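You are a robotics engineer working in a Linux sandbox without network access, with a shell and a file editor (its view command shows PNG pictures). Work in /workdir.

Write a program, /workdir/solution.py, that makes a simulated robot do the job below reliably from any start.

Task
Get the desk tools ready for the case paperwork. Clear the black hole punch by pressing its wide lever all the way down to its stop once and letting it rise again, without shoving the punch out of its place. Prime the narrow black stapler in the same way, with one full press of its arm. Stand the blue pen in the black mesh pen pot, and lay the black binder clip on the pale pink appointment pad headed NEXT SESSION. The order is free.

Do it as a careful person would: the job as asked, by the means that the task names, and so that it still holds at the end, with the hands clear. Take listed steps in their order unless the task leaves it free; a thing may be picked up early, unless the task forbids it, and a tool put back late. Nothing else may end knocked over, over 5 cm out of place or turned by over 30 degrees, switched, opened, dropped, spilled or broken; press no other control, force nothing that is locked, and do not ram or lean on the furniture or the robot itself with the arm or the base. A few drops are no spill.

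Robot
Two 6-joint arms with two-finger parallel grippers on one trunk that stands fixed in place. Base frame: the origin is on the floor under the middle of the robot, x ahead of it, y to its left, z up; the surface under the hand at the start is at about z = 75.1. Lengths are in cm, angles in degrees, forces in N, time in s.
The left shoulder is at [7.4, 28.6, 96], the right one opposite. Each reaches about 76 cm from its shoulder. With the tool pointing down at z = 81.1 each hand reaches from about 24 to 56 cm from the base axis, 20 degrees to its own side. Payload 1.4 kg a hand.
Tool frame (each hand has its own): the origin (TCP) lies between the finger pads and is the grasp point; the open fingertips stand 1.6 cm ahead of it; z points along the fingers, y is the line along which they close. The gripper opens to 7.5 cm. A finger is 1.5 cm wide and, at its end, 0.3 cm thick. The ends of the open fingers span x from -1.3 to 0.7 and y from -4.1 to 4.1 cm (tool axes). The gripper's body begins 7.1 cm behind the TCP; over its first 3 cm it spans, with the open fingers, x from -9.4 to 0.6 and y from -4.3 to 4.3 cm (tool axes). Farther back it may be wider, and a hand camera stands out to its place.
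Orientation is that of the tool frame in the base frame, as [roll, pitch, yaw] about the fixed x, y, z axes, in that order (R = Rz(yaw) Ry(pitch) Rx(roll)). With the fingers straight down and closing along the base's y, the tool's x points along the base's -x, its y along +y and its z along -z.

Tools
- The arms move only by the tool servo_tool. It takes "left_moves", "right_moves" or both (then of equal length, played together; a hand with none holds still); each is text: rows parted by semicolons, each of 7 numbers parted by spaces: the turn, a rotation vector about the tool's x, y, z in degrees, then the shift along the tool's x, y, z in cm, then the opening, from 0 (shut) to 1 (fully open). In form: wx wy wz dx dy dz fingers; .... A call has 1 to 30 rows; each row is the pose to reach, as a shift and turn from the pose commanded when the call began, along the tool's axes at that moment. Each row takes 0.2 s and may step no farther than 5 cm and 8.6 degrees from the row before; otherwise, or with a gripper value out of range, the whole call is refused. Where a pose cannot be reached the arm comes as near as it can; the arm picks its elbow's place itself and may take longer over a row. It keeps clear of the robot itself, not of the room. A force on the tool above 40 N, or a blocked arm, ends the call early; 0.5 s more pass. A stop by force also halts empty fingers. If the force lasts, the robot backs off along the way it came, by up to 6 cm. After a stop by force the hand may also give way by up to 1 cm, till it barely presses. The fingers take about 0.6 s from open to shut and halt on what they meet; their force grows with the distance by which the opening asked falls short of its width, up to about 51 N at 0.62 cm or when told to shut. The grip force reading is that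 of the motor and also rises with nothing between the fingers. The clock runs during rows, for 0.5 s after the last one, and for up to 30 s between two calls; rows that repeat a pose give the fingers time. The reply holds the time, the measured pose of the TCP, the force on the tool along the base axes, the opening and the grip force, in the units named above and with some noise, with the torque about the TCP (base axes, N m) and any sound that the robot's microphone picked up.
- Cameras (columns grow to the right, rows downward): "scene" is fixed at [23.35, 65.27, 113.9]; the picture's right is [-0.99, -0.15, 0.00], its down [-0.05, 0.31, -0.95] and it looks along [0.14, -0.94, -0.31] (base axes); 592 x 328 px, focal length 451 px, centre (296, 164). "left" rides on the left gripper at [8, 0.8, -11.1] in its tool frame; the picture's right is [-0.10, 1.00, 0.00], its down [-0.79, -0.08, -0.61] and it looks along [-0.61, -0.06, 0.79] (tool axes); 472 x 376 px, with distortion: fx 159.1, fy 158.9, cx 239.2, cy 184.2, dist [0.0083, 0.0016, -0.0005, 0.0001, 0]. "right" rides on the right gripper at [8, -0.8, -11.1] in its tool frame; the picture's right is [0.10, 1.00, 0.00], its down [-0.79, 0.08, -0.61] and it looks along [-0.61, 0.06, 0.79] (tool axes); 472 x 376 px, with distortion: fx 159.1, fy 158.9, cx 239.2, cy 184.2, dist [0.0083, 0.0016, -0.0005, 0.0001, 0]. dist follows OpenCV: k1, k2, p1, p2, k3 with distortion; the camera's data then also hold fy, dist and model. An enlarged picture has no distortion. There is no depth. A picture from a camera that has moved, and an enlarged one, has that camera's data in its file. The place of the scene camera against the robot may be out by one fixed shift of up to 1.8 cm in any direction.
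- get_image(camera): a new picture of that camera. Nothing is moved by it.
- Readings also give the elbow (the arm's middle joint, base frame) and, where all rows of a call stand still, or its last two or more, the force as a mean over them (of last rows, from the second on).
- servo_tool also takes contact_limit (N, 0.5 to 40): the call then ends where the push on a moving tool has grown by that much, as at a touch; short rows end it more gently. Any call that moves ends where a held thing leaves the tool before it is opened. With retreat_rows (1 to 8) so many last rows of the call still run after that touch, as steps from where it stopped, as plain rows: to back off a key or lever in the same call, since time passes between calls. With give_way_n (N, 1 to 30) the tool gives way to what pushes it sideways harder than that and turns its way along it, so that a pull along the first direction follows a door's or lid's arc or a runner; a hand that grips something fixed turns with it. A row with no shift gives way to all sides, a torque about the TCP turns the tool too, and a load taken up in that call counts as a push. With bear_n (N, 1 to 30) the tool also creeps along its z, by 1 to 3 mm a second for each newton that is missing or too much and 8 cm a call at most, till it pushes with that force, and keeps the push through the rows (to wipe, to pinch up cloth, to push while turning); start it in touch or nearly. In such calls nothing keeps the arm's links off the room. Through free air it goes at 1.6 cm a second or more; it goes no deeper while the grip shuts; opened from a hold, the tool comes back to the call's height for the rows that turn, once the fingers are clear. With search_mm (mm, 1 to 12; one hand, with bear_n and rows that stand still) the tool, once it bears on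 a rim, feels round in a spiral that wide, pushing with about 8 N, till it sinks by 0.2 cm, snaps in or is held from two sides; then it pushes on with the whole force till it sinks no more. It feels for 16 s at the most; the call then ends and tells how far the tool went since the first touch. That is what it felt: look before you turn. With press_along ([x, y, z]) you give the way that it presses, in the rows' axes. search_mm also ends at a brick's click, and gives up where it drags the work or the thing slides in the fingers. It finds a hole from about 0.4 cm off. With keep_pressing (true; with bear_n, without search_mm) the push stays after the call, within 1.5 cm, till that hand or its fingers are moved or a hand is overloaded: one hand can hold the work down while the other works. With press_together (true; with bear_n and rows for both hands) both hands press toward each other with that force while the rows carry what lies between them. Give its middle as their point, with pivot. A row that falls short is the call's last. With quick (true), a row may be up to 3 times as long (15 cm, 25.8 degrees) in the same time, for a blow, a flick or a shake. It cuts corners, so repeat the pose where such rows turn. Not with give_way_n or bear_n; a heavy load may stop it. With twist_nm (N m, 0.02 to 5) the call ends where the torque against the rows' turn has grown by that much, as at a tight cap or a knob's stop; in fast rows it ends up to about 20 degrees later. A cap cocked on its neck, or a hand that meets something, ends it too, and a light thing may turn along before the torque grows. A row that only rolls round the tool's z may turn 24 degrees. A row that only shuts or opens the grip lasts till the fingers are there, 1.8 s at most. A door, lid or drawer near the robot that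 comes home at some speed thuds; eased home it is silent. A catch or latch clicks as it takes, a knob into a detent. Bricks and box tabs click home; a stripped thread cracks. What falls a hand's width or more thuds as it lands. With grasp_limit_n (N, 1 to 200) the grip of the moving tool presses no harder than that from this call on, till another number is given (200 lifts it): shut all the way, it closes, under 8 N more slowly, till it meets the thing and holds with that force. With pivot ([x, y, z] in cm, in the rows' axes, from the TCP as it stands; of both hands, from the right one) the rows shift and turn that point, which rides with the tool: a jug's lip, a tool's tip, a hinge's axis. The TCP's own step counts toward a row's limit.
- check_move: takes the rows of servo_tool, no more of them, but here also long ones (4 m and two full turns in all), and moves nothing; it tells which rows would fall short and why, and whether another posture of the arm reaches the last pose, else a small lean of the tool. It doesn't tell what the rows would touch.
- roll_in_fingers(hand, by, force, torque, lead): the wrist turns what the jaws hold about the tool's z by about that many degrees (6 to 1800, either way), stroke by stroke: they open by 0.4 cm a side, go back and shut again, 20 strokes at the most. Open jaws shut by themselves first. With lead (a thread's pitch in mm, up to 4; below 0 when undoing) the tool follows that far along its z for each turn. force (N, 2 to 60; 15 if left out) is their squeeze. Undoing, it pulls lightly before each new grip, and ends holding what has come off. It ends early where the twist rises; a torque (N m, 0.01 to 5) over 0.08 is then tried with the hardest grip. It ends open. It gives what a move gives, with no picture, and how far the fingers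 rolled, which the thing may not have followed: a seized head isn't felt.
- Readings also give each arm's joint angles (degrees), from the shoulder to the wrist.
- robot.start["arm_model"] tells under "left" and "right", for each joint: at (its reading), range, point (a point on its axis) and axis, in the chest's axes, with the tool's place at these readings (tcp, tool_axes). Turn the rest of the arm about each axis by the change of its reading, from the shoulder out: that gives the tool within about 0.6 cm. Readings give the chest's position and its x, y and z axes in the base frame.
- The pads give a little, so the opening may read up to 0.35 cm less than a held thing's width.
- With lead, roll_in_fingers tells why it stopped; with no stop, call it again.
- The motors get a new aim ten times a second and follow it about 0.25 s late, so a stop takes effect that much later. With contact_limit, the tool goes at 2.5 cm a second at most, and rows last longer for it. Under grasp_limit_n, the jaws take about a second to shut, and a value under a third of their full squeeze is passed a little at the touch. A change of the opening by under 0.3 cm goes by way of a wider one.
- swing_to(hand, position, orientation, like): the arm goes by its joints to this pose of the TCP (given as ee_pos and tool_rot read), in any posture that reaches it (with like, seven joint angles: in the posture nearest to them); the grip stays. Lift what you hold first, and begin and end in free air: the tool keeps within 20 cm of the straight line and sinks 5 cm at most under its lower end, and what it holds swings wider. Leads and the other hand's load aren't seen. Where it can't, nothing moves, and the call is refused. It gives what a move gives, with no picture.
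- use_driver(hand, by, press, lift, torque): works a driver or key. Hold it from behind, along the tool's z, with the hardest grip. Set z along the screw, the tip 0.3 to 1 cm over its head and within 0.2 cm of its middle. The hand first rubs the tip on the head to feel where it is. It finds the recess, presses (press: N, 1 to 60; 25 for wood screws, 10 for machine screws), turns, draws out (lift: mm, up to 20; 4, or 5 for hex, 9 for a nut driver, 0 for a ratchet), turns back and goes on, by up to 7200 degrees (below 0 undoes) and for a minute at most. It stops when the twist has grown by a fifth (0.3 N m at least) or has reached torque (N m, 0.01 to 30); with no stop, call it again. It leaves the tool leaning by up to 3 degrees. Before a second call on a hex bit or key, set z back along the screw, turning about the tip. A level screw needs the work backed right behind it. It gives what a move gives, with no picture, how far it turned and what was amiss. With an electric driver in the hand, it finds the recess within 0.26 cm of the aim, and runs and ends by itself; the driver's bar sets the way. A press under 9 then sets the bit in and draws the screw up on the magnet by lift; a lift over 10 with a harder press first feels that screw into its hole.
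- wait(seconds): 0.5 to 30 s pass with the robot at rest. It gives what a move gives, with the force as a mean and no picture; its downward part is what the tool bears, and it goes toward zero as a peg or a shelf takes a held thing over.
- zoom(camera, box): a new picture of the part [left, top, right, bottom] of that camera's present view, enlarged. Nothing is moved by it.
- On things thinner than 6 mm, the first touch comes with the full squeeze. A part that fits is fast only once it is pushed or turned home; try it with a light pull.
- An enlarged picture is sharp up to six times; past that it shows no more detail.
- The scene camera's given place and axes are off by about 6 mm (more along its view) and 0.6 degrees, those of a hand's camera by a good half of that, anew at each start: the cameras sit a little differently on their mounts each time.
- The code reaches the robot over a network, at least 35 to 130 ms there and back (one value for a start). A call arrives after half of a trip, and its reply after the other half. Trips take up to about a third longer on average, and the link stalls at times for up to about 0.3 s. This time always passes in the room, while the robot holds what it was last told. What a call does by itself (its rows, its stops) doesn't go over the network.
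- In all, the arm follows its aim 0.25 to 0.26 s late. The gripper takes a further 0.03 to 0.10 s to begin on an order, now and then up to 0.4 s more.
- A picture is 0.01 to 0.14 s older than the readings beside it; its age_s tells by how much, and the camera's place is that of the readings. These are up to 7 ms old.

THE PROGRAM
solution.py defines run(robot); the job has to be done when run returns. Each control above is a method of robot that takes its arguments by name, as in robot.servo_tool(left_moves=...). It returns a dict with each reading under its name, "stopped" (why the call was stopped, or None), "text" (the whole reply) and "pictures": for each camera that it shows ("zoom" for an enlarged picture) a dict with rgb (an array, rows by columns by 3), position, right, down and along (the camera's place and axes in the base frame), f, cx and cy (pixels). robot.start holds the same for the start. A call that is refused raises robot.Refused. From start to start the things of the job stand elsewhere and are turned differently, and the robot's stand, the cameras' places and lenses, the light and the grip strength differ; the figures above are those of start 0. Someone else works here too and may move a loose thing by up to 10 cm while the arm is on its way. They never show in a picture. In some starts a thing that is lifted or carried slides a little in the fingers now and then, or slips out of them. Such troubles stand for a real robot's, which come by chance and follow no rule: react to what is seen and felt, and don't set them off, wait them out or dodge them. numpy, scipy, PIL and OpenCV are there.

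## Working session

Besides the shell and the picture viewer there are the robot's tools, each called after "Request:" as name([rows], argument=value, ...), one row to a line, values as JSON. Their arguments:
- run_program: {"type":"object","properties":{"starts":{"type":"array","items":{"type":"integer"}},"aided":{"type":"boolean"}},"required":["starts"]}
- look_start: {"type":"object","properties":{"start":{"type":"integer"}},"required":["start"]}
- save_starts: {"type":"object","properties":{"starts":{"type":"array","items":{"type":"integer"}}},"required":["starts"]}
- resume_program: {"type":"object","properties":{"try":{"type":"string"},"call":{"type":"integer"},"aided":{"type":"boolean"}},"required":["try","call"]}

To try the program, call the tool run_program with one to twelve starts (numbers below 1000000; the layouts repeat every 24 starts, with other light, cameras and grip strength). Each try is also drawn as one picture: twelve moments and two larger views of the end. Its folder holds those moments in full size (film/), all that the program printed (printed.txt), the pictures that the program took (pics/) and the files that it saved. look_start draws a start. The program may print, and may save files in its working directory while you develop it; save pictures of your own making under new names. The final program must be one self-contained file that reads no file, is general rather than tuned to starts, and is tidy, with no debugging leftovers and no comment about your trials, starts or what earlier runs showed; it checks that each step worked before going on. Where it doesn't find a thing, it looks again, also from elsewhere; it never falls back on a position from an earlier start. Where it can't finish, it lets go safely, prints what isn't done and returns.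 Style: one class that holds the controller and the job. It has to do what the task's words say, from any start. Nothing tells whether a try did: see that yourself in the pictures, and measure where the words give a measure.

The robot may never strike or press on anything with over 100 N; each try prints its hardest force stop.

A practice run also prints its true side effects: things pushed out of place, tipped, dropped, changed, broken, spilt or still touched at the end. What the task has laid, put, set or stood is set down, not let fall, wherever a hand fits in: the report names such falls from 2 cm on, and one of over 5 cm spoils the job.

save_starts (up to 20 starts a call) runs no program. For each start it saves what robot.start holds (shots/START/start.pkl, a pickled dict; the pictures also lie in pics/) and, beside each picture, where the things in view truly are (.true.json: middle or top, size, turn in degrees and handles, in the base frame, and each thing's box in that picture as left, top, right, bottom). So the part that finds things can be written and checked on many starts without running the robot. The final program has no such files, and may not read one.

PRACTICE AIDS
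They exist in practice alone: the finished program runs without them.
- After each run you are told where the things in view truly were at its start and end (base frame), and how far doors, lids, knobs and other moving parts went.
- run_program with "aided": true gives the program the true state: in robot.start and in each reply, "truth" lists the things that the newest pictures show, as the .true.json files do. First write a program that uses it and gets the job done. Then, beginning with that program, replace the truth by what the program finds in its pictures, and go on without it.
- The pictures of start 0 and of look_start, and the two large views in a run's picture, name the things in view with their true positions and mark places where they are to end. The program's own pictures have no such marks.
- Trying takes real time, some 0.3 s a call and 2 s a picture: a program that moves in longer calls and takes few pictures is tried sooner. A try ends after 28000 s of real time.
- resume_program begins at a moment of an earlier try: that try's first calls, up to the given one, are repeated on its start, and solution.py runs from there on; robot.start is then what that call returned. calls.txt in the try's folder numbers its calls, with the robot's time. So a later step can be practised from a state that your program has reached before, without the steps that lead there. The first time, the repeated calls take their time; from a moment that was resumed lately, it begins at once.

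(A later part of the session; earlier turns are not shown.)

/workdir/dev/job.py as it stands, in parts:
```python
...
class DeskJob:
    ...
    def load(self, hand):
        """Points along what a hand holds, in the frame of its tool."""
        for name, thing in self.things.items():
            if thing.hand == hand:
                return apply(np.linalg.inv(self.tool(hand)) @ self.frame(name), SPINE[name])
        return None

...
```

```bash
cd /workdir; cat src/b_core.py
```

```text
class DeskJob:
    """Controller of the two arms and the cameras, and the job done with them."""

    class Trouble(Exception):
        """A step did not go as planned."""

    def __init__(self, robot):
        self.robot = robot
        self.reading = robot.start
        self.model = robot.start["arm_model"]
        self.read_pose = {}
        self.take_reading(robot.start)
        self.mount = {hand: np.linalg.inv(self.read_pose[hand]) @ self.camera_reading(robot.start["pictures"][hand])
                      for hand in SIDE}
        self.opening = {hand: 1.0 for hand in SIDE}
        self.things = {name: SimpleNamespace(anchor=None, hand=None, lying=True) for name in SHAPES}
        self.desk_tint = {}
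        cells = np.stack(np.meshgrid(*[np.arange(a, b, CELL) for a, b in WORK_AREA.T], indexing="ij"), -1)
        self.cells = np.dstack([cells, np.full(cells.shape[:2], DESK)])
        self.bare = np.zeros(cells.shape[:2])

        spreads = {("mount", "scene"): [1.3] * 3 + [0.7] * 3}
        for hand in SIDE:
            spreads["arm", hand] = [0.8, 1.0, 1.2, 1.5, 2.0, 2.0] + [0.7] * 3
            spreads["play", hand] = ARM_PLAY
            spreads["mount", hand] = [0.3] * 3 + [0.35] * 3
        spreads.update({name: ANYWHERE_ON_DESK for name in SHAPES})
        ends = np.cumsum([len(spread) for spread in spreads.values()])
        self.slot = {key: np.arange(end - len(spread), end) for (key, spread), end in zip(spreads.items(), ends)}
        self.state = np.zeros(ends[-1])
        self.cover = np.diag(np.concatenate(list(spreads.values())) ** 2)

    # ---------------------------------------------------------------- arms

    def take_reading(self, reply):
        self.reading = reply
        for hand in SIDE:
            axes = Rotation.from_euler("xyz", reply[f"{hand}_tool_rot"], degrees=True).as_matrix()
            self.read_pose[hand] = pose(reply[f"{hand}_ee_pos"], axes)

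    def joints(self, hand):
        return np.delete(self.reading[f"{hand}_joint angles"], 2)

    def gap(self, hand):
        return self.reading[f"{hand}_finger_gap"]

    def forward(self, hand, joints):
        """Pose of the tool at these joint angles, and its change per degree of each joint."""
        model = self.model[hand]
        chain, hinges = pose((0, 0, ARM_BASE[2])), []
        for angle, index in zip(joints, (0, 1, 3, 4, 5, 6)):
            point, axis = np.array(model["point"][index]), np.array(model["axis"][index])
            hinges.append((apply(chain, point), chain[:3, :3] @ axis))
            spin = turn(axis * (angle - model["at"][index]))
            chain = chain @ pose(point - spin @ point, spin)
        tool = chain @ pose(model["tcp"], np.transpose(model["tool_axes"]))
        points, axes = map(np.array, zip(*hinges))
        return tool, np.hstack([np.radians(np.cross(axes, tool[:3, 3] - points)), axes]).T

    @staticmethod
    def inverse(hand, tool):
        """Joint angles for a pose of the tool, and how far they stay from the joints' ends."""
        side = SIDE[hand]
        wrist = apply(tool, WRIST_IN_TOOL) - ARM_BASE * (1, side, 1)
        out = np.array([wrist[0], wrist[1], 0]) / np.hypot(wrist[0], wrist[1])
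        across = np.array([-out[1], out[0], 0])
        fingers = tool[:3, 2]
        link = fingers - across * (fingers @ across)
        link /= np.linalg.norm(link)
        hinge = wrist - WRIST_LINK * link
        far, high = hinge @ out - SHOULDER_OUT, hinge[2]
        cosine = (far ** 2 + high ** 2 - UPPER_ARM ** 2 - FOREARM ** 2) / (2 * UPPER_ARM * FOREARM)
        bend = np.arccos(np.clip(cosine, -1, 1))
        shoulder = bearing((high, far)) - bearing((UPPER_ARM + FOREARM * np.cos(bend), FOREARM * np.sin(bend)))
        elbow = np.degrees(bend) + ELBOW_BEND
        pitch = (bearing((link[2], link @ out)) - shoulder - elbow + 180) % 360 - 180
        unrolled = link[2] * out - (link @ out) * np.array([0, 0, 1])
        joints = np.array([-side * bearing(out), shoulder, elbow, pitch,
                           90 + side * np.degrees(np.arcsin(fingers @ across)),
                           side * bearing((unrolled @ tool[:3, 0], unrolled @ tool[:3, 1]))])
        return joints, min((joints - JOINT_RANGE[0]).min(), (JOINT_RANGE[1] - joints).min())

    def arm_error(self, hand, jacobian, state):
        """Shift and turn from where the tool is read to where it truly is."""
        offsets = state[self.slot["arm", hand]]
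        return jacobian @ offsets[:6] + np.r_[offsets[6:], 0, 0, 0] + state[self.slot["play", hand]]

    def tool(self, hand, state=None, jacobian=None):
        """True pose of a tool."""
        if jacobian is None:
            jacobian = self.forward(hand, self.joints(hand))[1]
        error = self.arm_error(hand, jacobian, self.state if state is None else state)
        read = self.read_pose[hand]
        return pose(read[:3, 3] + error[:3], turn(error[3:]) @ read[:3, :3])

    def as_read(self, hand, tool):
        """What the readings show when the tool truly has this pose."""
        error = self.arm_error(hand, self.forward(hand, self.inverse(hand, tool)[0])[1], self.state)
        return pose(tool[:3, 3] - error[:3], turn(-error[3:]) @ tool[:3, :3])

    # ---------------------------------------------------------------- the filter

    def frame(self, name, state=None, tools=None):
        """Pose of a thing, on the desk or in a hand; the name of a hand stands for its fingers."""
        state = self.state if state is None else state
        hand = name if name in SIDE else self.things[name].hand
        tool = hand and (tools[hand] if tools else self.tool(hand, state))
        if name in SIDE:
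            return tool
        change, anchor = nudge(state[self.slot[name]]), self.things[name].anchor
        return tool @ change @ anchor if hand else anchor @ change

    def put(self, name, frame, hand=None, spread=ANYWHERE_ON_DESK):
        """Forget where a thing was and take it to be about here."""
        thing, slot = self.things[name], self.slot[name]
        thing.hand, thing.lying = hand, hand is None and frame[2, 2] > 0.999
        thing.anchor = np.linalg.inv(self.tool(hand)) @ frame if hand else frame
        self.state[slot] = 0
        self.cover[slot, :] = self.cover[:, slot] = 0
        self.cover[slot, slot] = np.square(spread)

    def loosen_play(self, hand, distance):
        """The play in the joints is drawn anew as the arm moves."""
        slot, kept = self.slot["play", hand], np.exp(-distance / 25)
        self.state[slot] *= kept
        self.cover[slot, :] *= kept
        self.cover[:, slot] *= kept
        self.cover[slot, slot] += (1 - kept ** 2) * ARM_PLAY ** 2

    def placed(self, view, state, names):
        """Poses of the camera and of the named things for a state of the filter."""
        tools = {hand: self.tool(hand, state, view.jacobian[hand]) for hand in SIDE}
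        carrier = tools[view.camera] @ self.mount[view.camera] if view.camera in SIDE else view.read_pose
        return (carrier @ nudge(state[self.slot["mount", view.camera]]),
                {name: self.frame(name, state, tools) for name in names})

    def solve(self, view, edges, state):
        """Best state for the edges of some things, its covariance, and how unlikely it is."""
        hands = {view.camera} | {self.things[name].hand for name in edges if name not in SIDE}
        keys = [(kind, hand) for hand in hands & set(SIDE) for kind in ("arm", "play")]
        keys += [("mount", view.camera)] + [name for name in edges if name not in SIDE]
        free = np.concatenate([self.slot[key] for key in keys])
        free = free[self.cover[free, free] > 0]

        def misses(trial):
            camera, frames = self.placed(view, trial, edges)
            return np.concatenate([((self.project(view, camera, apply(frames[name], edge.points)) - edge.pixels)
                                    * edge.normals).sum(1) for name, edge in edges.items()])

        slack = np.concatenate([edge.slack for edge in edges.values()])
        share = np.concatenate([np.full(len(edge.slack), min(1, 15 / len(edge.slack))) for edge in edges.values()])
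        miss, unit = misses(state), np.eye(len(state))
        slope = np.zeros((len(miss), len(state)))
        for index in free:
            slope[:, index] = (misses(state + 0.01 * unit[index]) - miss) / 0.01
        miss, left = miss + slope @ (self.state - state), miss
        for softness in (4, 2, 1, 1):
            weight = share / (slack ** 2 + (left / softness) ** 2)
            cover = np.linalg.solve(unit + self.cover @ (slope.T * weight) @ slope, self.cover)
            pull = -slope.T @ (weight * miss)
            change = cover @ pull
            left = miss + slope @ change
        surprise = change @ (pull - slope.T @ (weight * (slope @ change)))
        return self.state + change, (cover + cover.T) / 2, surprise
```

```bash
cd /workdir; cat src/c_vision.py
```

```text
    # ---------------------------------------------------------------- pictures

    @staticmethod
    def camera_reading(picture):
        axes = np.array([picture["right"], picture["down"], picture["along"]], float).T
        return pose(picture["position"], Rotation.from_matrix(axes).as_matrix())

    @staticmethod
    def project(view, camera, points):
        local = (points - camera[:3, 3]) @ camera[:3, :3]
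        flat = local[..., :2] / np.maximum(local[..., 2:], 0.5)
        square = np.minimum((flat ** 2).sum(-1, keepdims=True), 6)
        return flat * (1 + view.lens[0] * square + view.lens[1] * square ** 2) * view.focal + view.centre

    def optics(self, camera, picture):
        return SimpleNamespace(
            camera=camera, read_pose=self.camera_reading(picture), size=np.array(picture["rgb"].shape[1::-1]),
            focal=np.array([picture["f"], picture.get("fy", picture["f"])]), lens=picture.get("dist", (0, 0)),
            centre=np.array([picture["cx"], picture["cy"]]) - 0.5,
            jacobian={hand: self.forward(hand, self.joints(hand))[1] for hand in SIDE})

    def silhouette(self, view, camera, frame, solids, grow=0):
        mask = np.zeros(view.size[::-1], np.uint8)
        for solid in solids:
            corners = apply(frame, solid)
            if ((corners - camera[:3, 3]) @ camera[:3, 2]).max() > 1:
                pixels = np.clip(self.project(view, camera, corners), -5000, 5000)
                cv2.fillConvexPoly(mask, cv2.convexHull(pixels.round().astype(np.int32)), 1)
        return cv2.dilate(mask, np.ones((2 * grow + 1,) * 2, np.uint8)) > 0

    def fingers(self, hand, *solids):
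        return [(solid + (0, self.gap(hand) / 2, 0)) * (1, side, 1) for solid in solids for side in (1, -1)]

    def layers(self, name):
        if name in SIDE:
            return [("dark", self.fingers(name, FINGER))]
        return SHAPES[name][-1:] if self.things[name].hand else SHAPES[name]

    def develop(self, camera, picture):
        """A picture with its optics, its channels and the part that no gripper hides."""
        view = self.optics(camera, picture)
        if camera in SIDE:
            self.read_pose[camera] = view.read_pose @ np.linalg.inv(self.mount[camera])
        eye, tools = self.placed(view, self.state, SIDE)
        view.open = np.ones(view.size[::-1], bool)
        for hand, tool in tools.items():
            grow = int(view.focal[0] * (0.03 if hand == camera else 0.04))
            view.open &= ~self.silhouette(view, eye, tool, self.fingers(hand, FINGER, FINGER_ROOT) + GRIPPER_BODY, grow)
        view.colour = cv2.GaussianBlur(picture["rgb"].astype(np.float32), (0, 0), 0.8) + 6
        view.grey = view.colour[..., :2].mean(2)
        smooth = cv2.GaussianBlur(view.colour, (0, 0), 1.0)
        tint = smooth[..., ::2] / smooth[..., :2].mean(2, keepdims=True)
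        spots = self.project(view, eye, self.cells)
        seen = sample(view.open.astype(np.float32), spots) > 0.99
        if camera not in self.desk_tint:
            tints, greys = sample(tint, spots)[seen], sample(view.grey, spots)[seen]
            tints = tints[greys > 0.8 * np.median(greys)]
            self.desk_tint[camera] = np.median(tints[tints[:, 1] < np.percentile(tints[:, 1], 60)], axis=0)
        view.tint = tint - self.desk_tint[camera]
        wood = view.open & (abs(view.tint) < (0.06, 0.09)).all(2)
        view.level = np.percentile(view.grey[wood], 70) if wood.any() else view.grey.mean()
        view.wood = cv2.morphologyEx((wood & (view.grey > 0.4 * view.level)).astype(np.uint8), cv2.MORPH_OPEN,
                                     np.ones((3, 3), np.uint8))
        bluer = view.colour[..., 2] - float(self.desk_tint[camera][1]) * view.grey
        view.channel = {"dark": -view.grey, "pale": bluer,
                        "blue": view.colour[..., 2] - float(self.desk_tint[camera][1] + 0.2) * view.grey}
        return view

    def outline(self, view, camera, frame, solids, spacing):
        """Points along the joint outline of some solids, in their own frame, and its normals."""
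        hulls = []
        for solid in solids:
            pixels = self.project(view, camera, apply(frame, solid)).astype(np.float32)
            order = cv2.convexHull(pixels, returnPoints=False)[:, 0]
            order = np.append(order, order[0])
            sides = np.diff(pixels[order], axis=0)
            lengths = np.hypot(*sides.T) + 1e-6
            hulls.append((solid[order], pixels[order], sides[:, ::-1] * (1, -1) / lengths[:, None], lengths))
        spacing = max(spacing, sum(hull[3].sum() for hull in hulls) / 600)
        points, normals = [], []
        for corners, pixels, outward, lengths in hulls:
            marks = np.r_[0, np.cumsum(lengths)]
            along = np.arange(spacing / 2, marks[-1], spacing)
            side = np.searchsorted(marks, along, "right") - 1
            part = ((along - marks[side]) / lengths[side])[:, None]
            beyond = pixels[side] * (1 - part) + pixels[side + 1] * part + 1.5 * outward[side]
            outer = np.ones(len(along), bool)
            for _, other, other_outward, _ in hulls:
                outer &= (beyond @ other_outward.T - (other[:-1] * other_outward).sum(1)).max(1) > 0
            points.append((corners[side] * (1 - part) + corners[side + 1] * part)[outer])
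            normals.append(outward[side][outer])
        return np.concatenate(points), np.concatenate(normals)

    def visible(self, view, name):
        """Where in a picture the outline of a thing can show: not at a gripper or another thing."""
        known = [other for other in SHAPES if other not in (name, "pad") and self.things[other].anchor is not None]
        eye, frames = self.placed(view, self.state, known + list(SIDE))
        if name in SIDE:
            roots = self.fingers(name, FINGER_ROOT)
            return (~self.silhouette(view, eye, frames[name], roots, int(view.focal[0] * 0.02))).astype(np.float32)
        mask = view.open.copy()
        if not (name and self.things[name].hand):
            for other in known:
                mask &= ~self.silhouette(view, eye, frames[other], SHAPES[other][0][1], 1)
        return mask.astype(np.float32)

    def edges(self, view, name, camera, frame, visible, reach):
        """The edges in a picture within reach (cm) of a thing's outline, and how well they fit it."""
        depth = (frame[:3, 3] - camera[:3, 3]) @ camera[:3, 2]
        if depth < 5:
            return None
        scale = view.focal[0] / depth
        reach = np.ceil(max(2.5, reach * scale))
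        offsets, width = np.arange(-reach - 1.5, reach + 1.6, 0.5), 6
        found, shown, total, supports = [], 0, 0, []
        for kind, solids in self.layers(name):
            points, normals = self.outline(view, camera, frame, solids, 2.5)
            if not len(points):
                return None
            pixels = self.project(view, camera, apply(frame, points))
            seen = sample(visible, pixels[:, None] + np.array([-2, 0, 3])[:, None] * normals[:, None]).min(1) > 0.99
            across = pixels[:, None] + offsets[:, None] * normals[:, None]
            profile, light = sample(view.channel[kind], across), sample(view.grey, across)
            rise = (profile[:, :-width] - profile[:, width:]) / np.maximum(
                np.maximum(light[:, :-width], light[:, width:]), 0.5 * light.max(1, keepdims=True) + 1)
            inside = sample(visible, across) > 0.99
            rise *= inside[:, :-width] & inside[:, width:]
            places = offsets[width // 2:-width // 2]
            sharp = (profile[:, :-width] - profile[:, width:]) * (rise > EDGE_CONTRAST[kind])
            best = np.clip((sharp * (1 - 0.5 * (places / reach) ** 2)).argmax(1), 1, len(places) - 2)
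            before, peak, after = (sharp[np.arange(len(best)), best + step] for step in (-1, 0, 1))
            shift = places[best] + 0.25 * np.clip((before - after) / np.minimum(before - 2 * peak + after, -1e-3), -1, 1)
            slack = np.hypot(0.7, scale * (0.15 if kind == "pale" else 0.03 if name in SIDE else 0.07))
            good = seen & (peak > 0)
            found.append((points[good], normals[good], (pixels + shift[:, None] * normals)[good],
                          np.full(good.sum(), slack)))
            supports.append((good & (abs(shift) < 1.7 * slack)).sum() / max(seen.sum(), 1))
            shown, total = shown + seen.sum(), total + len(seen)
        points, normals, pixels, slack = map(np.concatenate, zip(*found))
        if len(points) < 8:
            return None
        return SimpleNamespace(points=points, normals=normals, pixels=pixels, slack=slack, frame=frame,
                               support=min(supports), shown=shown / total)

    def refine(self, view, name, camera, frame, visible):
        """Slide and turn a lying thing until its outline sits on the edges of the picture."""
        for reach in (0.8, 0.6, 0.4, 0.3):
            edge = self.edges(view, name, camera, frame, visible, reach)
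            if edge is None:
                return None
            miss, *moved = [((self.project(view, camera, apply(frame @ lying(*step, 0), edge.points)) - edge.pixels)
                             * edge.normals).sum(1) for step in np.vstack([np.zeros(3), 0.01 * np.eye(3)])]
            slope, change = (np.transpose(moved) - miss[:, None]) / 0.01, np.zeros(3)
            for softness in (3, 1.5, 1):
                weight = 1 / (edge.slack ** 2 + ((miss + slope @ change) / softness) ** 2)
                change = -np.linalg.solve((slope.T * weight) @ slope + np.diag([3, 3, 0.02]), slope.T @ (weight * miss))
            frame = frame @ lying(*change, 0)
        return self.edges(view, name, camera, frame, visible, 0.3)

    def candidates(self, view, name, camera, visible, near=None, radius=None):
        """Poses at which a picture shows something like a thing, the best first."""
        step, headings, core = SEARCH[name]
        level = DESK if near is None else near[2, 3]
        low, high = WORK_AREA if near is None else (near[:2, 3] - radius, near[:2, 3] + radius)
        grid = np.array(list(product(np.arange(low[0], high[0], step), np.arange(low[1], high[1], step), [level])))
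        pixels = self.project(view, camera, grid + (0, 0, core[2]))[None]
        kind = SHAPES[name][-1][0]
        value, light = sample(view.channel[kind], pixels)[0], sample(view.grey, pixels)[0]
        likely = light < 0.8 * view.level if kind == "dark" else value > 0.1 * light
        likely &= (sample(visible, pixels)[0] > 0.99) & ((grid - camera[:3, 3]) @ camera[:3, 2] > 5)
        if near is None and view.wood.any():
            desk = cv2.fillConvexPoly(np.zeros_like(view.grey), cv2.convexHull(cv2.findNonZero(view.wood)), 1)
            likely &= sample(desk, pixels)[0] > 0
        seeds, hits = grid[likely], []
        tiles = np.floor(seeds[:, :2] / 10)
        for tile in np.unique(tiles, axis=0):
            spots = seeds[(tiles == tile).all(1)]
            middle = spots.mean(0)
            scale = view.focal[0] / ((middle - camera[:3, 3]) @ camera[:3, 2])
            for heading in headings:
                frame = pose(middle, (0, 0, heading)) @ pose((-core[0], 0, 0))
                scores = []
                for kind, solids in SHAPES[name]:
                    points, normals = self.outline(view, camera, frame, solids, max(2.0, 0.9 * step * scale))
                    pixels = self.project(view, camera, apply(frame, points) + (spots - middle)[:, None])
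                    inner, outer = (pixels + way * max(1.5, 0.7 * step * scale) * normals for way in (-1, 1))
                    seen = np.minimum(sample(visible, inner), sample(visible, outer))
                    rise = ((sample(view.channel[kind], inner) - sample(view.channel[kind], outer))
                            / np.maximum(sample(view.grey, inner), sample(view.grey, outer)).clip(1))
                    votes = np.clip(rise / (3 * EDGE_CONTRAST[kind]), -0.3, 1) * seen
                    scores.append(votes.sum(1) / np.maximum(seen.sum(1), 0.7 * len(points) + 1))
                scores = np.mean(scores, axis=0)
                hits += [(scores[index], pose(spots[index] - middle) @ frame) for index in np.argsort(-scores)[:2]]
        chosen = []
        for score, frame in sorted(hits, key=lambda hit: -hit[0])[:200]:
            close = [other for other in chosen if np.linalg.norm(other[:3, 3] - frame[:3, 3]) < 3]
            if score > 0.3 and len(close) < 3 and all(other[:3, 0] @ frame[:3, 0] < 0.8 for other in close):
                chosen.append(frame)
        return chosen[:9]

    def looks_right(self, view, name, camera, frame):
        """Whether the colours within and around an outline are those of the thing."""
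        within = self.silhouette(view, camera, frame, SHAPES[name][-1][1]) & view.open
        band = max(4, int(view.focal[0] / np.linalg.norm(frame[:3, 3] - camera[:3, 3])))
        around = self.silhouette(view, camera, frame, SHAPES[name][0][1], 2 + band) & view.open
        around &= ~self.silhouette(view, camera, frame, SHAPES[name][0][1], 2)
        if not within.any() or not around.any():
            return False
        red, blue = (view.tint[within] / self.desk_tint[view.camera] + 1).T
        light = np.median(view.grey[within]) / max(np.percentile(view.grey[around], 60), 1)
        if name == "pad":
            return light > 0.8 and 1.1 < np.median(blue) < 1.48 and 0.9 < np.median(red) < 1.08
        if name == "pen":
            return np.median(blue) > 1.2 and np.percentile(view.tint[around][:, 1], 40) < 0.1
        return light < 0.75 and np.median(blue) > 0.97 and np.percentile(blue, 85) < 1.5

    def recognise(self, view, name, near=None, radius=None):
        """Convincing fits of a lying thing to a picture, the best first."""
        camera, visible = self.placed(view, self.state, ())[0], self.visible(view, name)
        fits = [self.refine(view, name, camera, frame, visible)
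                for frame in self.candidates(view, name, camera, visible, near, radius)]
        fits = [fit for fit in fits if fit and fit.shown > 0.65 and fit.support > LEAST_SUPPORT[name]
                and self.looks_right(view, name, camera, fit.frame)]
        return sorted(fits, key=lambda fit: -fit.support * np.sqrt(fit.shown))

    def follow(self, view, name, radius):
        """Edges of a known thing at its place or, if it is gone from there, within a radius of it."""
        camera, frames = self.placed(view, self.state, [name])
        frame = frames[name]
        fit = self.refine(view, name, camera, frame, self.visible(view, name))
        if (fit and fit.shown > 0.4 and fit.support > LEAST_SUPPORT[name] + 0.05
                and self.solve(view, {name: fit}, self.state)[2] < SURPRISE):
            return fit
        for fit in self.recognise(view, name, frame, radius)[:1]:
            if self.solve(view, {name: fit}, self.state)[2] > SURPRISE:
                if radius < MOVED_RADIUS:
                    return None
                self.put(name, fit.frame)
            return fit
        return None

    def absorb(self, view, edges):
        """Update the filter with the edges found in a picture; returns the names that fit."""
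        state = self.state
        for reach in (0.5, 0.3):
            if edges:
                state = self.solve(view, edges, state)[0]
                camera, frames = self.placed(view, state, edges)
                edges = {name: self.edges(view, name, camera, frames[name], self.visible(view, name), reach)
                         for name in edges}
                edges = {name: edge for name, edge in edges.items() if edge}
        edges = {name: edge for name, edge in edges.items() if edge.support > 0.5}
        if edges:
            self.state, self.cover, _ = self.solve(view, edges, state)
        return set(edges)

    def snap(self, camera, points=None):
        """A new picture, enlarged around the given points if there are any."""
        if points is None:
            return self.develop(camera, self.robot.get_image(camera=camera)["pictures"][camera])
        whole = self.optics(camera, self.robot.start["pictures"][camera])
        pixels = self.project(whole, self.placed(whole, self.state, ())[0], points)
        low, high = np.clip([pixels.min(0), pixels.max(0)], 0, whole.size)
        half = whole.size / 2 * np.clip(((high - low) / whole.size).max(), 0.25, 1)
        middle = np.clip((low + high) / 2, half, whole.size - half)
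        box = [int(edge) for edge in (*(middle - half), *(middle + half))]
        return self.develop(camera, self.robot.zoom(camera=camera, box=box)["pictures"]["zoom"])

    def bounds(self, name, margin):
        """Corners of a box around a thing."""
        low, high = EXTENT[name] + [[-margin, -margin, 0], [margin, margin, 0]]
        return apply(self.frame(name), list(product(*zip(low, high))))

    def on_desk(self):
        return [name for name, thing in self.things.items() if thing.anchor is not None and thing.lying]

    def look(self, camera, wanted=(), points=None):
        """Take a picture and learn from it. The wanted things are searched for if they are not
        where they were. Returns the names of the things seen."""
        view = self.snap(camera, points)
        edges = {}
        for name in SHAPES:
            fit = None
            if name in self.on_desk():
                fit = self.follow(view, name, MOVED_RADIUS if name in wanted else 4)
            elif name in wanted and self.things[name].anchor is None:
                fit = next(iter(self.recognise(view, name)), None)
                if fit:
                    self.put(name, fit.frame)
            if fit:
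                edges[name] = fit
        seen = self.absorb(view, edges)
        if points is None and camera in SIDE and len(seen) > 1:
            self.map_bare_desk(view)
        return seen

    def look_closely(self, camera, name):
        """Measure a thing anew in an enlarged picture; tells whether it is still about there."""
        self.put(name, self.frame(name), spread=(0.6, 0.6, 0, 0, 0, 6))
        return name in self.look(camera, [name], self.bounds(name, 3))

    def look_at_fingers(self, hand):
        """Find how the camera sits on its hand from where it sees the fingertips."""
        tips = np.concatenate(self.fingers(hand, FINGER))
        view = self.snap(hand, apply(self.tool(hand), np.vstack([tips + (2, 1.5, 0), tips - (1, 1.5, 0)])))
        camera, frames = self.placed(view, self.state, [hand])
        edge = self.edges(view, hand, camera, frames[hand], self.visible(view, hand), 0.9)
        return bool(edge and self.absorb(view, {hand: edge}))

    def map_bare_desk(self, view):
        """Note where a picture shows bare wood, and where something else."""
        camera = self.placed(view, self.state, ())[0]
        spots = self.project(view, camera, self.cells)
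        rays = self.cells - camera[:3, 3]
        seen = (sample(self.visible(view, None), spots) > 0.99) & (rays @ camera[:3, 2] > 5)
        weight = seen * (rays[..., 2] / np.linalg.norm(rays, axis=2)) ** 4
        self.bare += weight * np.where(sample(view.wood, spots) > 0, 1, -0.5)
```

```bash
cd /workdir; cat src/d_motion.py
```

```text
    # ---------------------------------------------------------------- motion

    def spheres(self, hand, tool, gap=None):
        """Centres and radii of the spheres around a hand: first its fingers, then the rest."""
        finger = FINGER_SPHERES + (0, (self.gap(hand) if gap is None else gap) / 2, 0, 0)
        spheres = np.vstack([finger, finger * (1, -1, 1, 1), HAND_SPHERES])
        return apply(tool, spheres[:, :3]), spheres[:, 3]

    def surroundings(self, hand, ignore=()):
        """What a hand has to keep clear of: the things, the other arm and all that is not bare desk."""
        names = [name for name, thing in self.things.items() if thing.anchor is not None and not thing.hand]
        other = OTHER[hand]
        centres, radii = self.spheres(other, self.tool(other))
        forearm = np.linspace(centres[-3], self.reading[f"{other}_elbow"], 6)
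        cluttered = (self.free_desk(names) < 0.1).astype(np.uint8)
        cluttered = cv2.dilate(cv2.morphologyEx(cluttered, cv2.MORPH_OPEN, np.ones((5, 5))), np.ones((9, 9)))
        return SimpleNamespace(
            boxes={name: np.linalg.inv(self.frame(name)) for name in names if name not in ignore},
            centres=np.vstack([centres, forearm]), radii=np.r_[radii, [5] * 6] + 2, heights=UNKNOWN_HEIGHT * cluttered)

    def free_desk(self, without):
        """For each cell, the distance to the edge of the bare desk, were the named things not there."""
        bare = self.bare > 0
        for name in without:
            bare |= self.box_distance(name, apply(np.linalg.inv(self.frame(name)), self.cells + (0, 0, 0.5))) < 2.5
        bare = cv2.morphologyEx(bare.astype(np.uint8), cv2.MORPH_CLOSE, np.ones((3, 3)))
        return CELL * cv2.distanceTransform(np.pad(bare, 1), cv2.DIST_L2, 5)[1:-1, 1:-1]

    @staticmethod
    def at_cells(grid, points):
        index = np.clip(np.round((points[:, :2] - WORK_AREA[0]) / CELL).astype(int), 0, np.array(grid.shape) - 1)
        return grid[index[:, 0], index[:, 1]]

    @staticmethod
    def box_distance(name, points):
        low, high = BEAM if name == "beam" else EXTENT[name]
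        outside = np.maximum(np.maximum(low - points, points - high), 0)
        if name == "pot":
            outside[..., 0], outside[..., 1] = np.maximum(np.hypot(points[..., 0], points[..., 1]) - POT_RADIUS, 0), 0
        return np.linalg.norm(outside, axis=-1)

    def clearance(self, hand, tool, around, gap=None, load=None):
        """Least distance from a hand at this pose, and from the points of its load, to anything else.
        The fingers and the load may come down to the desk."""
        centres, radii = self.spheres(hand, tool, gap)
        body = slice(-len(HAND_SPHERES), None)
        least = (centres[body, 2] - radii[body] - DESK - self.at_cells(around.heights, centres[body])).min()
        if load is not None:
            centres, radii = np.vstack([centres, apply(tool, load)]), np.r_[radii, np.full(len(load), 0.6)]
        distances = [self.box_distance(name, apply(into, centres)) for name, into in around.boxes.items()]
        distances.append(self.box_distance("beam", centres) - 0.7)
        distances.append((np.linalg.norm(centres[:, None] - around.centres, axis=2) - around.radii).min(1))
        return min(least, (np.min(distances, axis=0) - radii).min())

    def load(self, hand):
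        """Points along what a hand holds, in the frame of its tool."""
        for name, thing in self.things.items():
            if thing.hand == hand:
                return apply(np.linalg.inv(self.tool(hand)) @ self.frame(name), SPINE[name])
        return None

    def within_reach(self, hand, tool, margin=3.0):
        return self.inverse(hand, tool)[1] > margin

    def play(self, hand, path, pace=1.0, opening=None, **options):
        """Take the tool through true poses that lie closely together, pace of them to a row."""
        if opening is not None:
            self.opening[hand] = opening / FULL_GAP
        path = [self.tool(hand)] + list(path)
        last = len(path) - 1
        count = int(np.ceil(last / pace)) + (2 if last > pace else 0)
        speeds = np.minimum(np.minimum(np.arange(count), np.arange(count)[::-1]) + 1, 2.5)
        rows = []
        for mark in last * np.cumsum(speeds) / speeds.sum():
            index = min(int(mark), last - 1)
            step = np.linalg.inv(path[index]) @ path[index + 1]
            rows.append(self.as_read(hand, path[index] @ nudge((mark - index) * np.r_[step[:3, 3], turn_vector(step)])))
        rows.append(rows[-1])
        origin = self.read_pose[hand]
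        for first in range(0, len(rows), 30):
            steps = [np.linalg.inv(origin) @ row for row in rows[first:first + 30]]
            self.servo(hand, [np.r_[turn_vector(step), step[:3, 3]] for step in steps], **options)
            if self.reading["stopped"]:
                break
            origin = origin @ steps[-1]

    def servo(self, hand, rows, **options):
        """One call of the arm's controller; rows are turns and shifts from the pose last commanded."""
        text = "; ".join(" ".join(f"{value:.3f}" for value in (*row, self.opening[hand])) for row in rows)
        before = self.read_pose[hand]
        self.take_reading(self.robot.servo_tool(**{f"{hand}_moves": text}, **options))
        shift, angle = gap_between(before, self.read_pose[hand])
        self.loosen_play(hand, shift + angle / 3)

    def glide(self, hand, goal, pace=1.0, opening=None):
        """Straight move through free air."""
        self.play(hand, straight(self.tool(hand), goal), pace, opening)
        self.check_not_stopped()

    def check_not_stopped(self):
        if self.reading["stopped"]:
            raise self.Trouble(f"a move was stopped: {self.reading['stopped']}")

    def settle(self, hand, goal, tolerance=0.15):
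        """Move straight to a pose and take out the sag and the lag of the soft joints."""
        for _ in range(4):
            self.glide(hand, goal)
            shift, angle = gap_between(self.tool(hand), goal)
            if shift < tolerance and angle < 1.5:
                break

    def set_opening(self, hand, opening, **options):
        self.opening[hand] = opening / FULL_GAP
        self.servo(hand, np.zeros((3, 6)), **options)

    def swing(self, hand, start, goal):
        """Poses along the way on which all joints turn evenly."""
        first, last = self.inverse(hand, start)[0], self.inverse(hand, goal)[0]
        shift, angle = gap_between(start, goal)
        parts = np.linspace(0, 1, int(max(abs(last - first).max() / 2.2, 1.15 * shift, angle / 2.4)) + 2)
        poses = [self.forward(hand, first + part * (last - first))[0] for part in parts]
        slips = [np.linalg.inv(near) @ true for near, true in ((poses[0], start), (poses[-1], goal))]
        slips = [np.r_[slip[:3, 3], turn_vector(slip)] for slip in slips]
        return [tool @ nudge(slips[0] + part * (slips[1] - slips[0])) for tool, part in zip(poses[1:], parts[1:])]

    def route(self, hand, goal):
        """A clear way to a pose: up as far as needed, across, and down."""
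        start, around, load = self.tool(hand), self.surroundings(hand), self.load(hand)
        gap = max(self.gap(hand), self.opening[hand] * FULL_GAP)
        near = np.linalg.norm(start[:2, 3] - goal[:2, 3]) < 8
        floor = DESK + (3.0 if load is not None or near else POT_HEIGHT + 2.5)

        def lowest(tool):
            centres, radii = self.spheres(hand, tool, gap)
            return min((centres[:, 2] - radii).min(), np.inf if load is None else apply(tool, load)[:, 2].min())

        def lifted(tool, level):
            for height in np.arange(max(level - lowest(tool), 0), 0, -1):
                if self.within_reach(hand, raised(tool, height), 1):
                    return raised(tool, height)
            return tool

        def clear(path):
            return all(self.clearance(hand, tool, around, gap, load) > needed and lowest(tool) > DESK + 1.5
                       for tool in path[::2])

        needed = min(2.0, self.clearance(hand, goal, around, gap, load) - 0.3)
        middle = tool_pose((36, 14 * SIDE[hand], DESK + 25), -25 * SIDE[hand], 15)
        for stops, level in product(([], [middle]), floor + np.arange(0, 17, 2)):
            corners = [lifted(start, level), *stops, lifted(goal, level)]
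            across = [tool for a, b in zip(corners, corners[1:]) for tool in self.swing(hand, a, b)]
            if clear(across):
                return straight(start, corners[0]) + across + straight(corners[-1], goal)
        raise self.Trouble(f"no clear way for the {hand} arm")

    def travel(self, hand, goal, opening=None):
        if opening is not None:
            self.opening[hand] = opening / FULL_GAP
        self.play(hand, self.route(hand, goal), 2.2)
        self.check_not_stopped()

    def park(self, hand):
        goal = tool_pose((27, 41 * SIDE[hand], DESK + 24), 10 * SIDE[hand], 5)
        if gap_between(self.tool(hand), goal)[0] > 3:
            self.travel(hand, goal)

    def viewpoint(self, hand, target, swerve, slant, distance):
        """Pose from which a hand's camera sees a target, slant degrees off the vertical and swerve
        degrees off the arm's direction; None if the hand cannot go there."""
        heading = bearing(target - ARM_BASE * (1, SIDE[hand], 1)) + swerve
        sight = self.mount[hand][:3, 3] + distance * turn((0, -VIEW_ANGLE, 0))[:, 2]
        tool = tool_pose(target, heading, slant - VIEW_ANGLE, sight)
        if self.within_reach(hand, tool) and self.clearance(hand, tool, self.surroundings(hand), FULL_GAP) > 2.5:
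            return tool
        return None
```

View /workdir/start0/pics/000_scene.png

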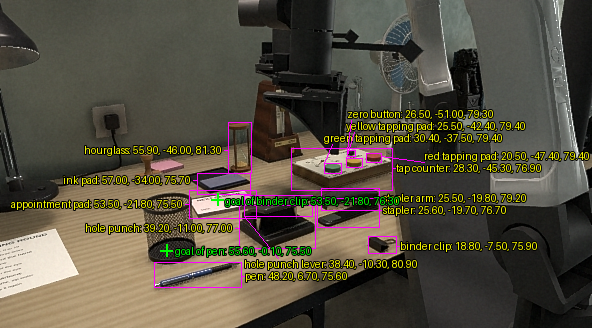

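```bash
cd /workdir; cat dev/models.py | head -60; cat dev/summ.py; cat dev/mont.py; cat dev/t3.py; cat solution.py; ls runs view; python3 -c "
import json
d=json.load(open('shots/0/pics/000_scene.true.json')) if __import__('os').path.exists('shots/0/pics/000_scene.true.json') else None
print(d)
"; ls shots/0 shots/0/*
```

```text
from vis import *
def punch(p):
    rows=p[7:].reshape(-1,3)
    sec=lambda r:[(r[0],r[1],r[2]),(r[0]+0.15,r[1],r[2]-0.55)]
    return [slab(-5.25,5.25,5.75,0.25,p[0],p[1]),slab(p[2],p[3],p[4],1,p[5],0.4)]+[sections(sec(a)+sec(b)) for a,b in zip(rows[:-1],rows[1:])]
PUNCH=np.array([1.5,0.9,-4.3,-0.6,5.0,3.8,0, -3.5,4.7,3.9, -0.5,4.8,5.9, 2.5,4.7,7.0, 5.0,4.3,7.4])
def stapler(p):
    return [slab(-7.5,7.5,1.9,0.2,p[0],p[1]),slab(p[2],p[3],p[4],1,3.2,0.2),sections(p[5:].reshape(-1,3))]
STAPLER=np.array([1.0,1.2,-7.0,-4.5,1.5, -7.2,1.2,3.0, -7.1,1.1,4.0, -6.3,1.7,3.2, -4,1.1,4.9, 0,1.1,5.5, 0,1.8,4.4, 4,1.1,5.6, 5.8,1.7,4.6, 6.7,0.8,5.2, 6.9,0.9,4.4, 6.3,1.1,3.2, -4.5,1.1,2.4])
def pot(p): return [np.r_[disc(p[0],[0]),disc(p[1],[p[2]])]]
POT=np.array([4.0,4.1,9.8])
def pad(p): return [slab(p[0],p[1],p[2],0.85,0.9)]
PAD=np.array([-6.35,6.35,4.5])
def clip(p): return [sections([(p[0],1.6,0),(p[0],1.6,1.7),(p[1],1.6,1.7),(p[1],1.6,0),(p[2],1.6,p[3]),(p[2],1.6,p[4])])]
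CLIP=np.array([-2.65,-1.2,-0.4,0.6,1.0])
def pen(p): return [np.array([(x,r*np.cos(a),0.5+r*np.sin(a)) for x,r in[(-7.1,0.3),(-6.2,0.5),(5.6,0.5),(7.1,0.1)] for a in np.arange(8)*np.pi/4])]
def poses(truth):
    T={t['name']:t for t in truth};o={}
    if 'hole punch lever' in T: c=T['hole punch lever']['pivot'];o['punch']=np.array([c[0]-2.03,c[1]+2.05,135])
    if 'stapler arm' in T: c=T['stapler arm']['pivot'];o['stapler']=np.array([c[0]+4.17,c[1]+4.15,45])
    for k,n,a in[('pen','pen',0),('pot','pen pot',0),('clip','binder clip',90),('pad','appointment pad',0)]:
        if n in T: o[k]=np.array(list(T[n].get('centre',T[n].get('top'))[:2])+[T[n]['yaw']+a])
    return o
FN=dict(punch=punch,stapler=stapler,pot=pot,pad=pad,clip=clip,pen=pen)
PAR=dict(punch=PUNCH,stapler=STAPLER,pot=POT,pad=PAD,clip=CLIP,pen=np.zeros(1))
import json,pickle,sys
def truth(i):
    T={}
    for c in ['scene','left','right']:
        for t in json.load(open(f'shots/{i}/pics/000_{c}.true.json'))['things']:
            T.setdefault(t['name'],t)
    return T
if __name__=='__main__':
  for i in range(28):
    T=truth(i)
    s=pickle.load(open(f'shots/{i}/start.pkl','rb'))
    def g(n):
        t=T.get(n)
        if not t: return '   --------     '
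        p=t.get('centre',t.get('top'))
        a=t.get('yaw',t.get('axis'))
        return '%5.1f %5.1f %s'%(p[0],p[1],('%4d'%a if not isinstance(a,list) else '%.2f'%a[0]))
    print('%2d'%i,' | '.join(g(n) for n in ['hole punch lever','stapler arm','pen','pen pot','binder clip','appointment pad','tap counter']),s['left_ee_pos'],s['right_ee_pos'],s['left_tool_rot'][2],s['right_tool_rot'][2], s['pictures']['left']['f'], s['chest position'])
import pickle,cv2,numpy as np
def mont(ims,cols):
    h=max(i.shape[0] for i in ims);w=max(i.shape[1] for i in ims)
    rows=(len(ims)+cols-1)//cols
    M=np.zeros((rows*h,cols*w,3),np.uint8)
    for k,i in enumerate(ims):
        M[k//cols*h:k//cols*h+i.shape[0],k%cols*w:k%cols*w+i.shape[1]]=i
    return M
if __name__=='__main__':
  for b in range(2):
    ims=[]
    for i in range(b*12,b*12+12):
        s=pickle.load(open(f'shots/{i}/start.pkl','rb'))
        im=s['pictures']['scene']['rgb'][:,:,::-1].copy()
        cv2.putText(im,str(i),(5,25),0,0.8,(0,255,255),2)
        ims.append(im)
    cv2.imwrite(f'view/scene{b}.png',mont(ims,3))
import sys,pickle,time,json
from job import *
from mont import mont
from summ import truth
import models,os
os.chdir('/workdir')
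def tposes(T):
    P=models.poses(T)
    if 'clip' in P:
        a=np.radians(P['clip'][2]);P['clip'][:2]-=1.5*np.array([np.cos(a),np.sin(a)])
    return P
if __name__=='__main__':
  rows=[]
  for i in range(int(sys.argv[1]),int(sys.argv[2])):
    s=pickle.load(open(f'shots/{i}/start.pkl','rb'));P=tposes(list(truth(i).values()))
    J=DeskJob(SimpleNamespace(start=s))
    for h in SIDE:
        v=J.develop(h,s['pictures'][h]);cam=J.placed(v,J.state,())[0]
        for n in SHAPES:
            t=time.time();F=J.recognise(v,n);t=time.time()-t
            for k,f in enumerate(F):
                J.looks_right(v,n,cam,f.frame)
                d=np.linalg.norm(f.frame[:2,3]-P[n][:2]);da=(bearing(f.frame[:3,0])-P[n][2]+180)%360-180
                rows.append((i,h,n,k,d,da,f.support,f.shown,t,v.stats,f.frame[:2,3]))
  pickle.dump(rows,open(f'dev/rows{sys.argv[1]}.pkl','wb'))
import sys; sys.path.insert(0,'/workdir/dev')
import os, time, pickle, numpy as np
from kin import *
def proj(p,X):
    d=np.asarray(X)-p['position']; z=d@p['along']
    return np.array([p['cx']+p['f']*(d@p['right'])/z,p['cy']+p['f']*(d@p['down'])/z]),z
def run(robot):
    out=[]
    sc=robot.start['pictures']['scene']
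    robot.swing_to(hand='right',position=[28,-42,100],orientation=[180,0,180])
    for hd in (0,-90):
        m=robot.swing_to(hand='left',position=[36,2,86] if hd==0 else [32,0,86],orientation=list(rpy(tool_frame(hd-8,0))))
        c,z=proj(sc,np.array(m['left_ee_pos'])+[0,0,6]); w=110; hh=w*328/592
        out.append(('scene',m,robot.zoom(camera='scene',box=[int(c[0]-w),int(c[1]-hh),int(c[0]+w),int(c[1]+hh)])))
        c,z=proj(sc,np.array(m['left_ee_pos'])); w=50; hh=w*328/592
        out.append(('scene',m,robot.zoom(camera='scene',box=[int(c[0]-w),int(c[1]-hh),int(c[0]+w),int(c[1]+hh)])))
    out.append(('left',m,robot.zoom(camera='left',box=[170,110,310,220])))
    m=robot.servo_tool(left_moves='0 0 0 0 0 0 0')
    out.append(('left',m,robot.zoom(camera='left',box=[170,110,310,220])))
    robot.swing_to(hand='left',position=[30,5,92],orientation=list(rpy(tool_frame(0,0))))
    for z in (92,87,82,78):
        rows=';'.join('0 0 0 %f 0 %f 1'%(30-x,92-z) for x in np.arange(30,10,-1.))
        print(z,robot.check_move(left_moves=rows)['text'][:400])
    pickle.dump((robot.start,out),open('data.pkl','wb'))
runs:
003_start0
004_start1
004_start14
004_start18
004_start4
004_start6
005_start0
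005_start14
006_start5

view:
a.png
b.png
hands.png
scene0.png
scene1.png
{'time_s': 0.0, 'things': [{'name': 'hole punch lever', 'centre': [38.4, -10.3, 80.9], 'handles': [[36.6, -8.4, 82.3]], 'moves': 'turns', 'axis': [-0.71, -0.71, 0.0], 'pivot': [41.2, -13.1, 78.5], 'now': -0.0, 'shut_open': [0.0, 16.0], 'box': [244, 195, 312, 216]}, {'name': 'stapler arm', 'centre': [25.5, -19.8, 79.2], 'handles': [[28.4, -16.8, 80.7]], 'moves': 'turns', 'axis': [-0.71, 0.71, 0.0], 'pivot': [21.4, -23.8, 77.5], 'now': -0.0, 'shut_open': [0.0, 9.0], 'box': [321, 188, 379, 210]}, {'name': 'pen', 'centre': [48.2, 6.7, 75.6], 'size': [14.2, 1.2, 1.0], 'yaw': -143.0, 'tilt': 0, 'foot_top_z': [75.1, 76.1], 'box': [154, 262, 241, 287]}, {'name': 'pen pot', 'top': [55.6, -0.1, 75.5], 'size': [5.5, 5.5], 'yaw': 147.0}, {'name': 'binder clip', 'centre': [18.8, -7.5, 75.9], 'size': [3.2, 5.3, 1.7], 'yaw': 132.0, 'tilt': 0, 'foot_top_z': [75.1, 76.8], 'box': [368, 236, 396, 253]}, {'name': 'appointment pad', 'centre': [53.5, -21.8, 75.5], 'size': [12.7, 9.0, 0.9], 'yaw': -147.0, 'tilt': 0, 'foot_top_z': [75.1, 76.0], 'box': [189, 190, 256, 218]}, {'name': 'green tapping pad', 'centre': [30.4, -37.5, 79.4], 'handles': [[30.4, -37.5, 80.0]], 'moves': 'slides', 'axis': [0.0, 0.0, -1.0], 'now': -0.0, 'shut_open': [0.0, 0.6], 'box': [324, 163, 341, 173]}, {'name': 'stapler', 'centre': [25.6, -19.7, 76.7], 'size': [15.0, 3.8, 3.2], 'yaw': -135.0, 'tilt': 0, 'foot_top_z': [75.1, 78.3], 'box': [317, 198, 379, 227]}, {'name': 'counter pointer', 'centre': [33.5, -43.9, 78.9], 'moves': 'turns', 'axis': [0.0, 0.0, -1.0], 'pivot': [33.4, -44.1, 78.8], 'now': 0.0, 'shut_open': [0.0, 243.0]}, {'name': 'yellow tapping pad', 'centre': [25.5, -42.4, 79.4], 'handles': [[25.5, -42.4, 80.0]], 'moves': 'slides', 'axis':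 [0.0, 0.0, -1.0], 'now': -0.0, 'shut_open': [0.0, 0.6], 'box': [346, 158, 362, 167]}, {'name': 'hole punch', 'centre': [39.2, -11.0, 77.0], 'size': [11.5, 10.5, 3.8], 'yaw': -135.0, 'tilt': 0, 'foot_top_z': [75.1, 78.9], 'box': [239, 205, 315, 248]}, {'name': 'tap counter', 'centre': [28.3, -45.3, 76.9], 'size': [22.0, 15.0, 3.6], 'yaw': -135.0, 'tilt': 0, 'foot_top_z': [75.1, 78.7], 'box': [291, 148, 392, 190]}, {'name': 'red tapping pad', 'centre': [20.5, -47.4, 79.4], 'handles': [[20.5, -47.4, 80.0]], 'moves': 'slides', 'axis': [0.0, 0.0, -1.0], 'now': -0.0, 'shut_open': [0.0, 0.6], 'box': [366, 153, 381, 162]}, {'name': 'zero button', 'centre': [26.5, -51.0, 79.3], 'handles': [[26.5, -51.0, 79.9]], 'moves': 'slides', 'axis': [0.0, 0.0, -1.0], 'now': -0.0, 'shut_open': [0.0, 0.6], 'box': [347, 150, 355, 156]}, {'name': 'ink pad', 'centre': [57.0, -34.0, 75.7], 'size': [11.0, 7.1, 1.3], 'yaw': -135.0, 'tilt': 0, 'foot_top_z': [75.1, 76.4], 'box': [197, 173, 250, 194]}, {'name': 'hourglass', 'centre': [55.9, -46.0, 81.3], 'size': [5.6, 5.6, 12.5], 'yaw': -135.0, 'tilt': 0, 'foot_top_z': [75.1, 87.6], 'box': [228, 122, 251, 173]}]}
shots/0/start.pkl

shots/0:
pics
start.pkl

shots/0/pics:
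000_left.json
000_left.png
000_left.true.json
000_right.json
000_right.png
000_right.true.json
000_scene.json
000_scene.png
000_scene.true.json
```

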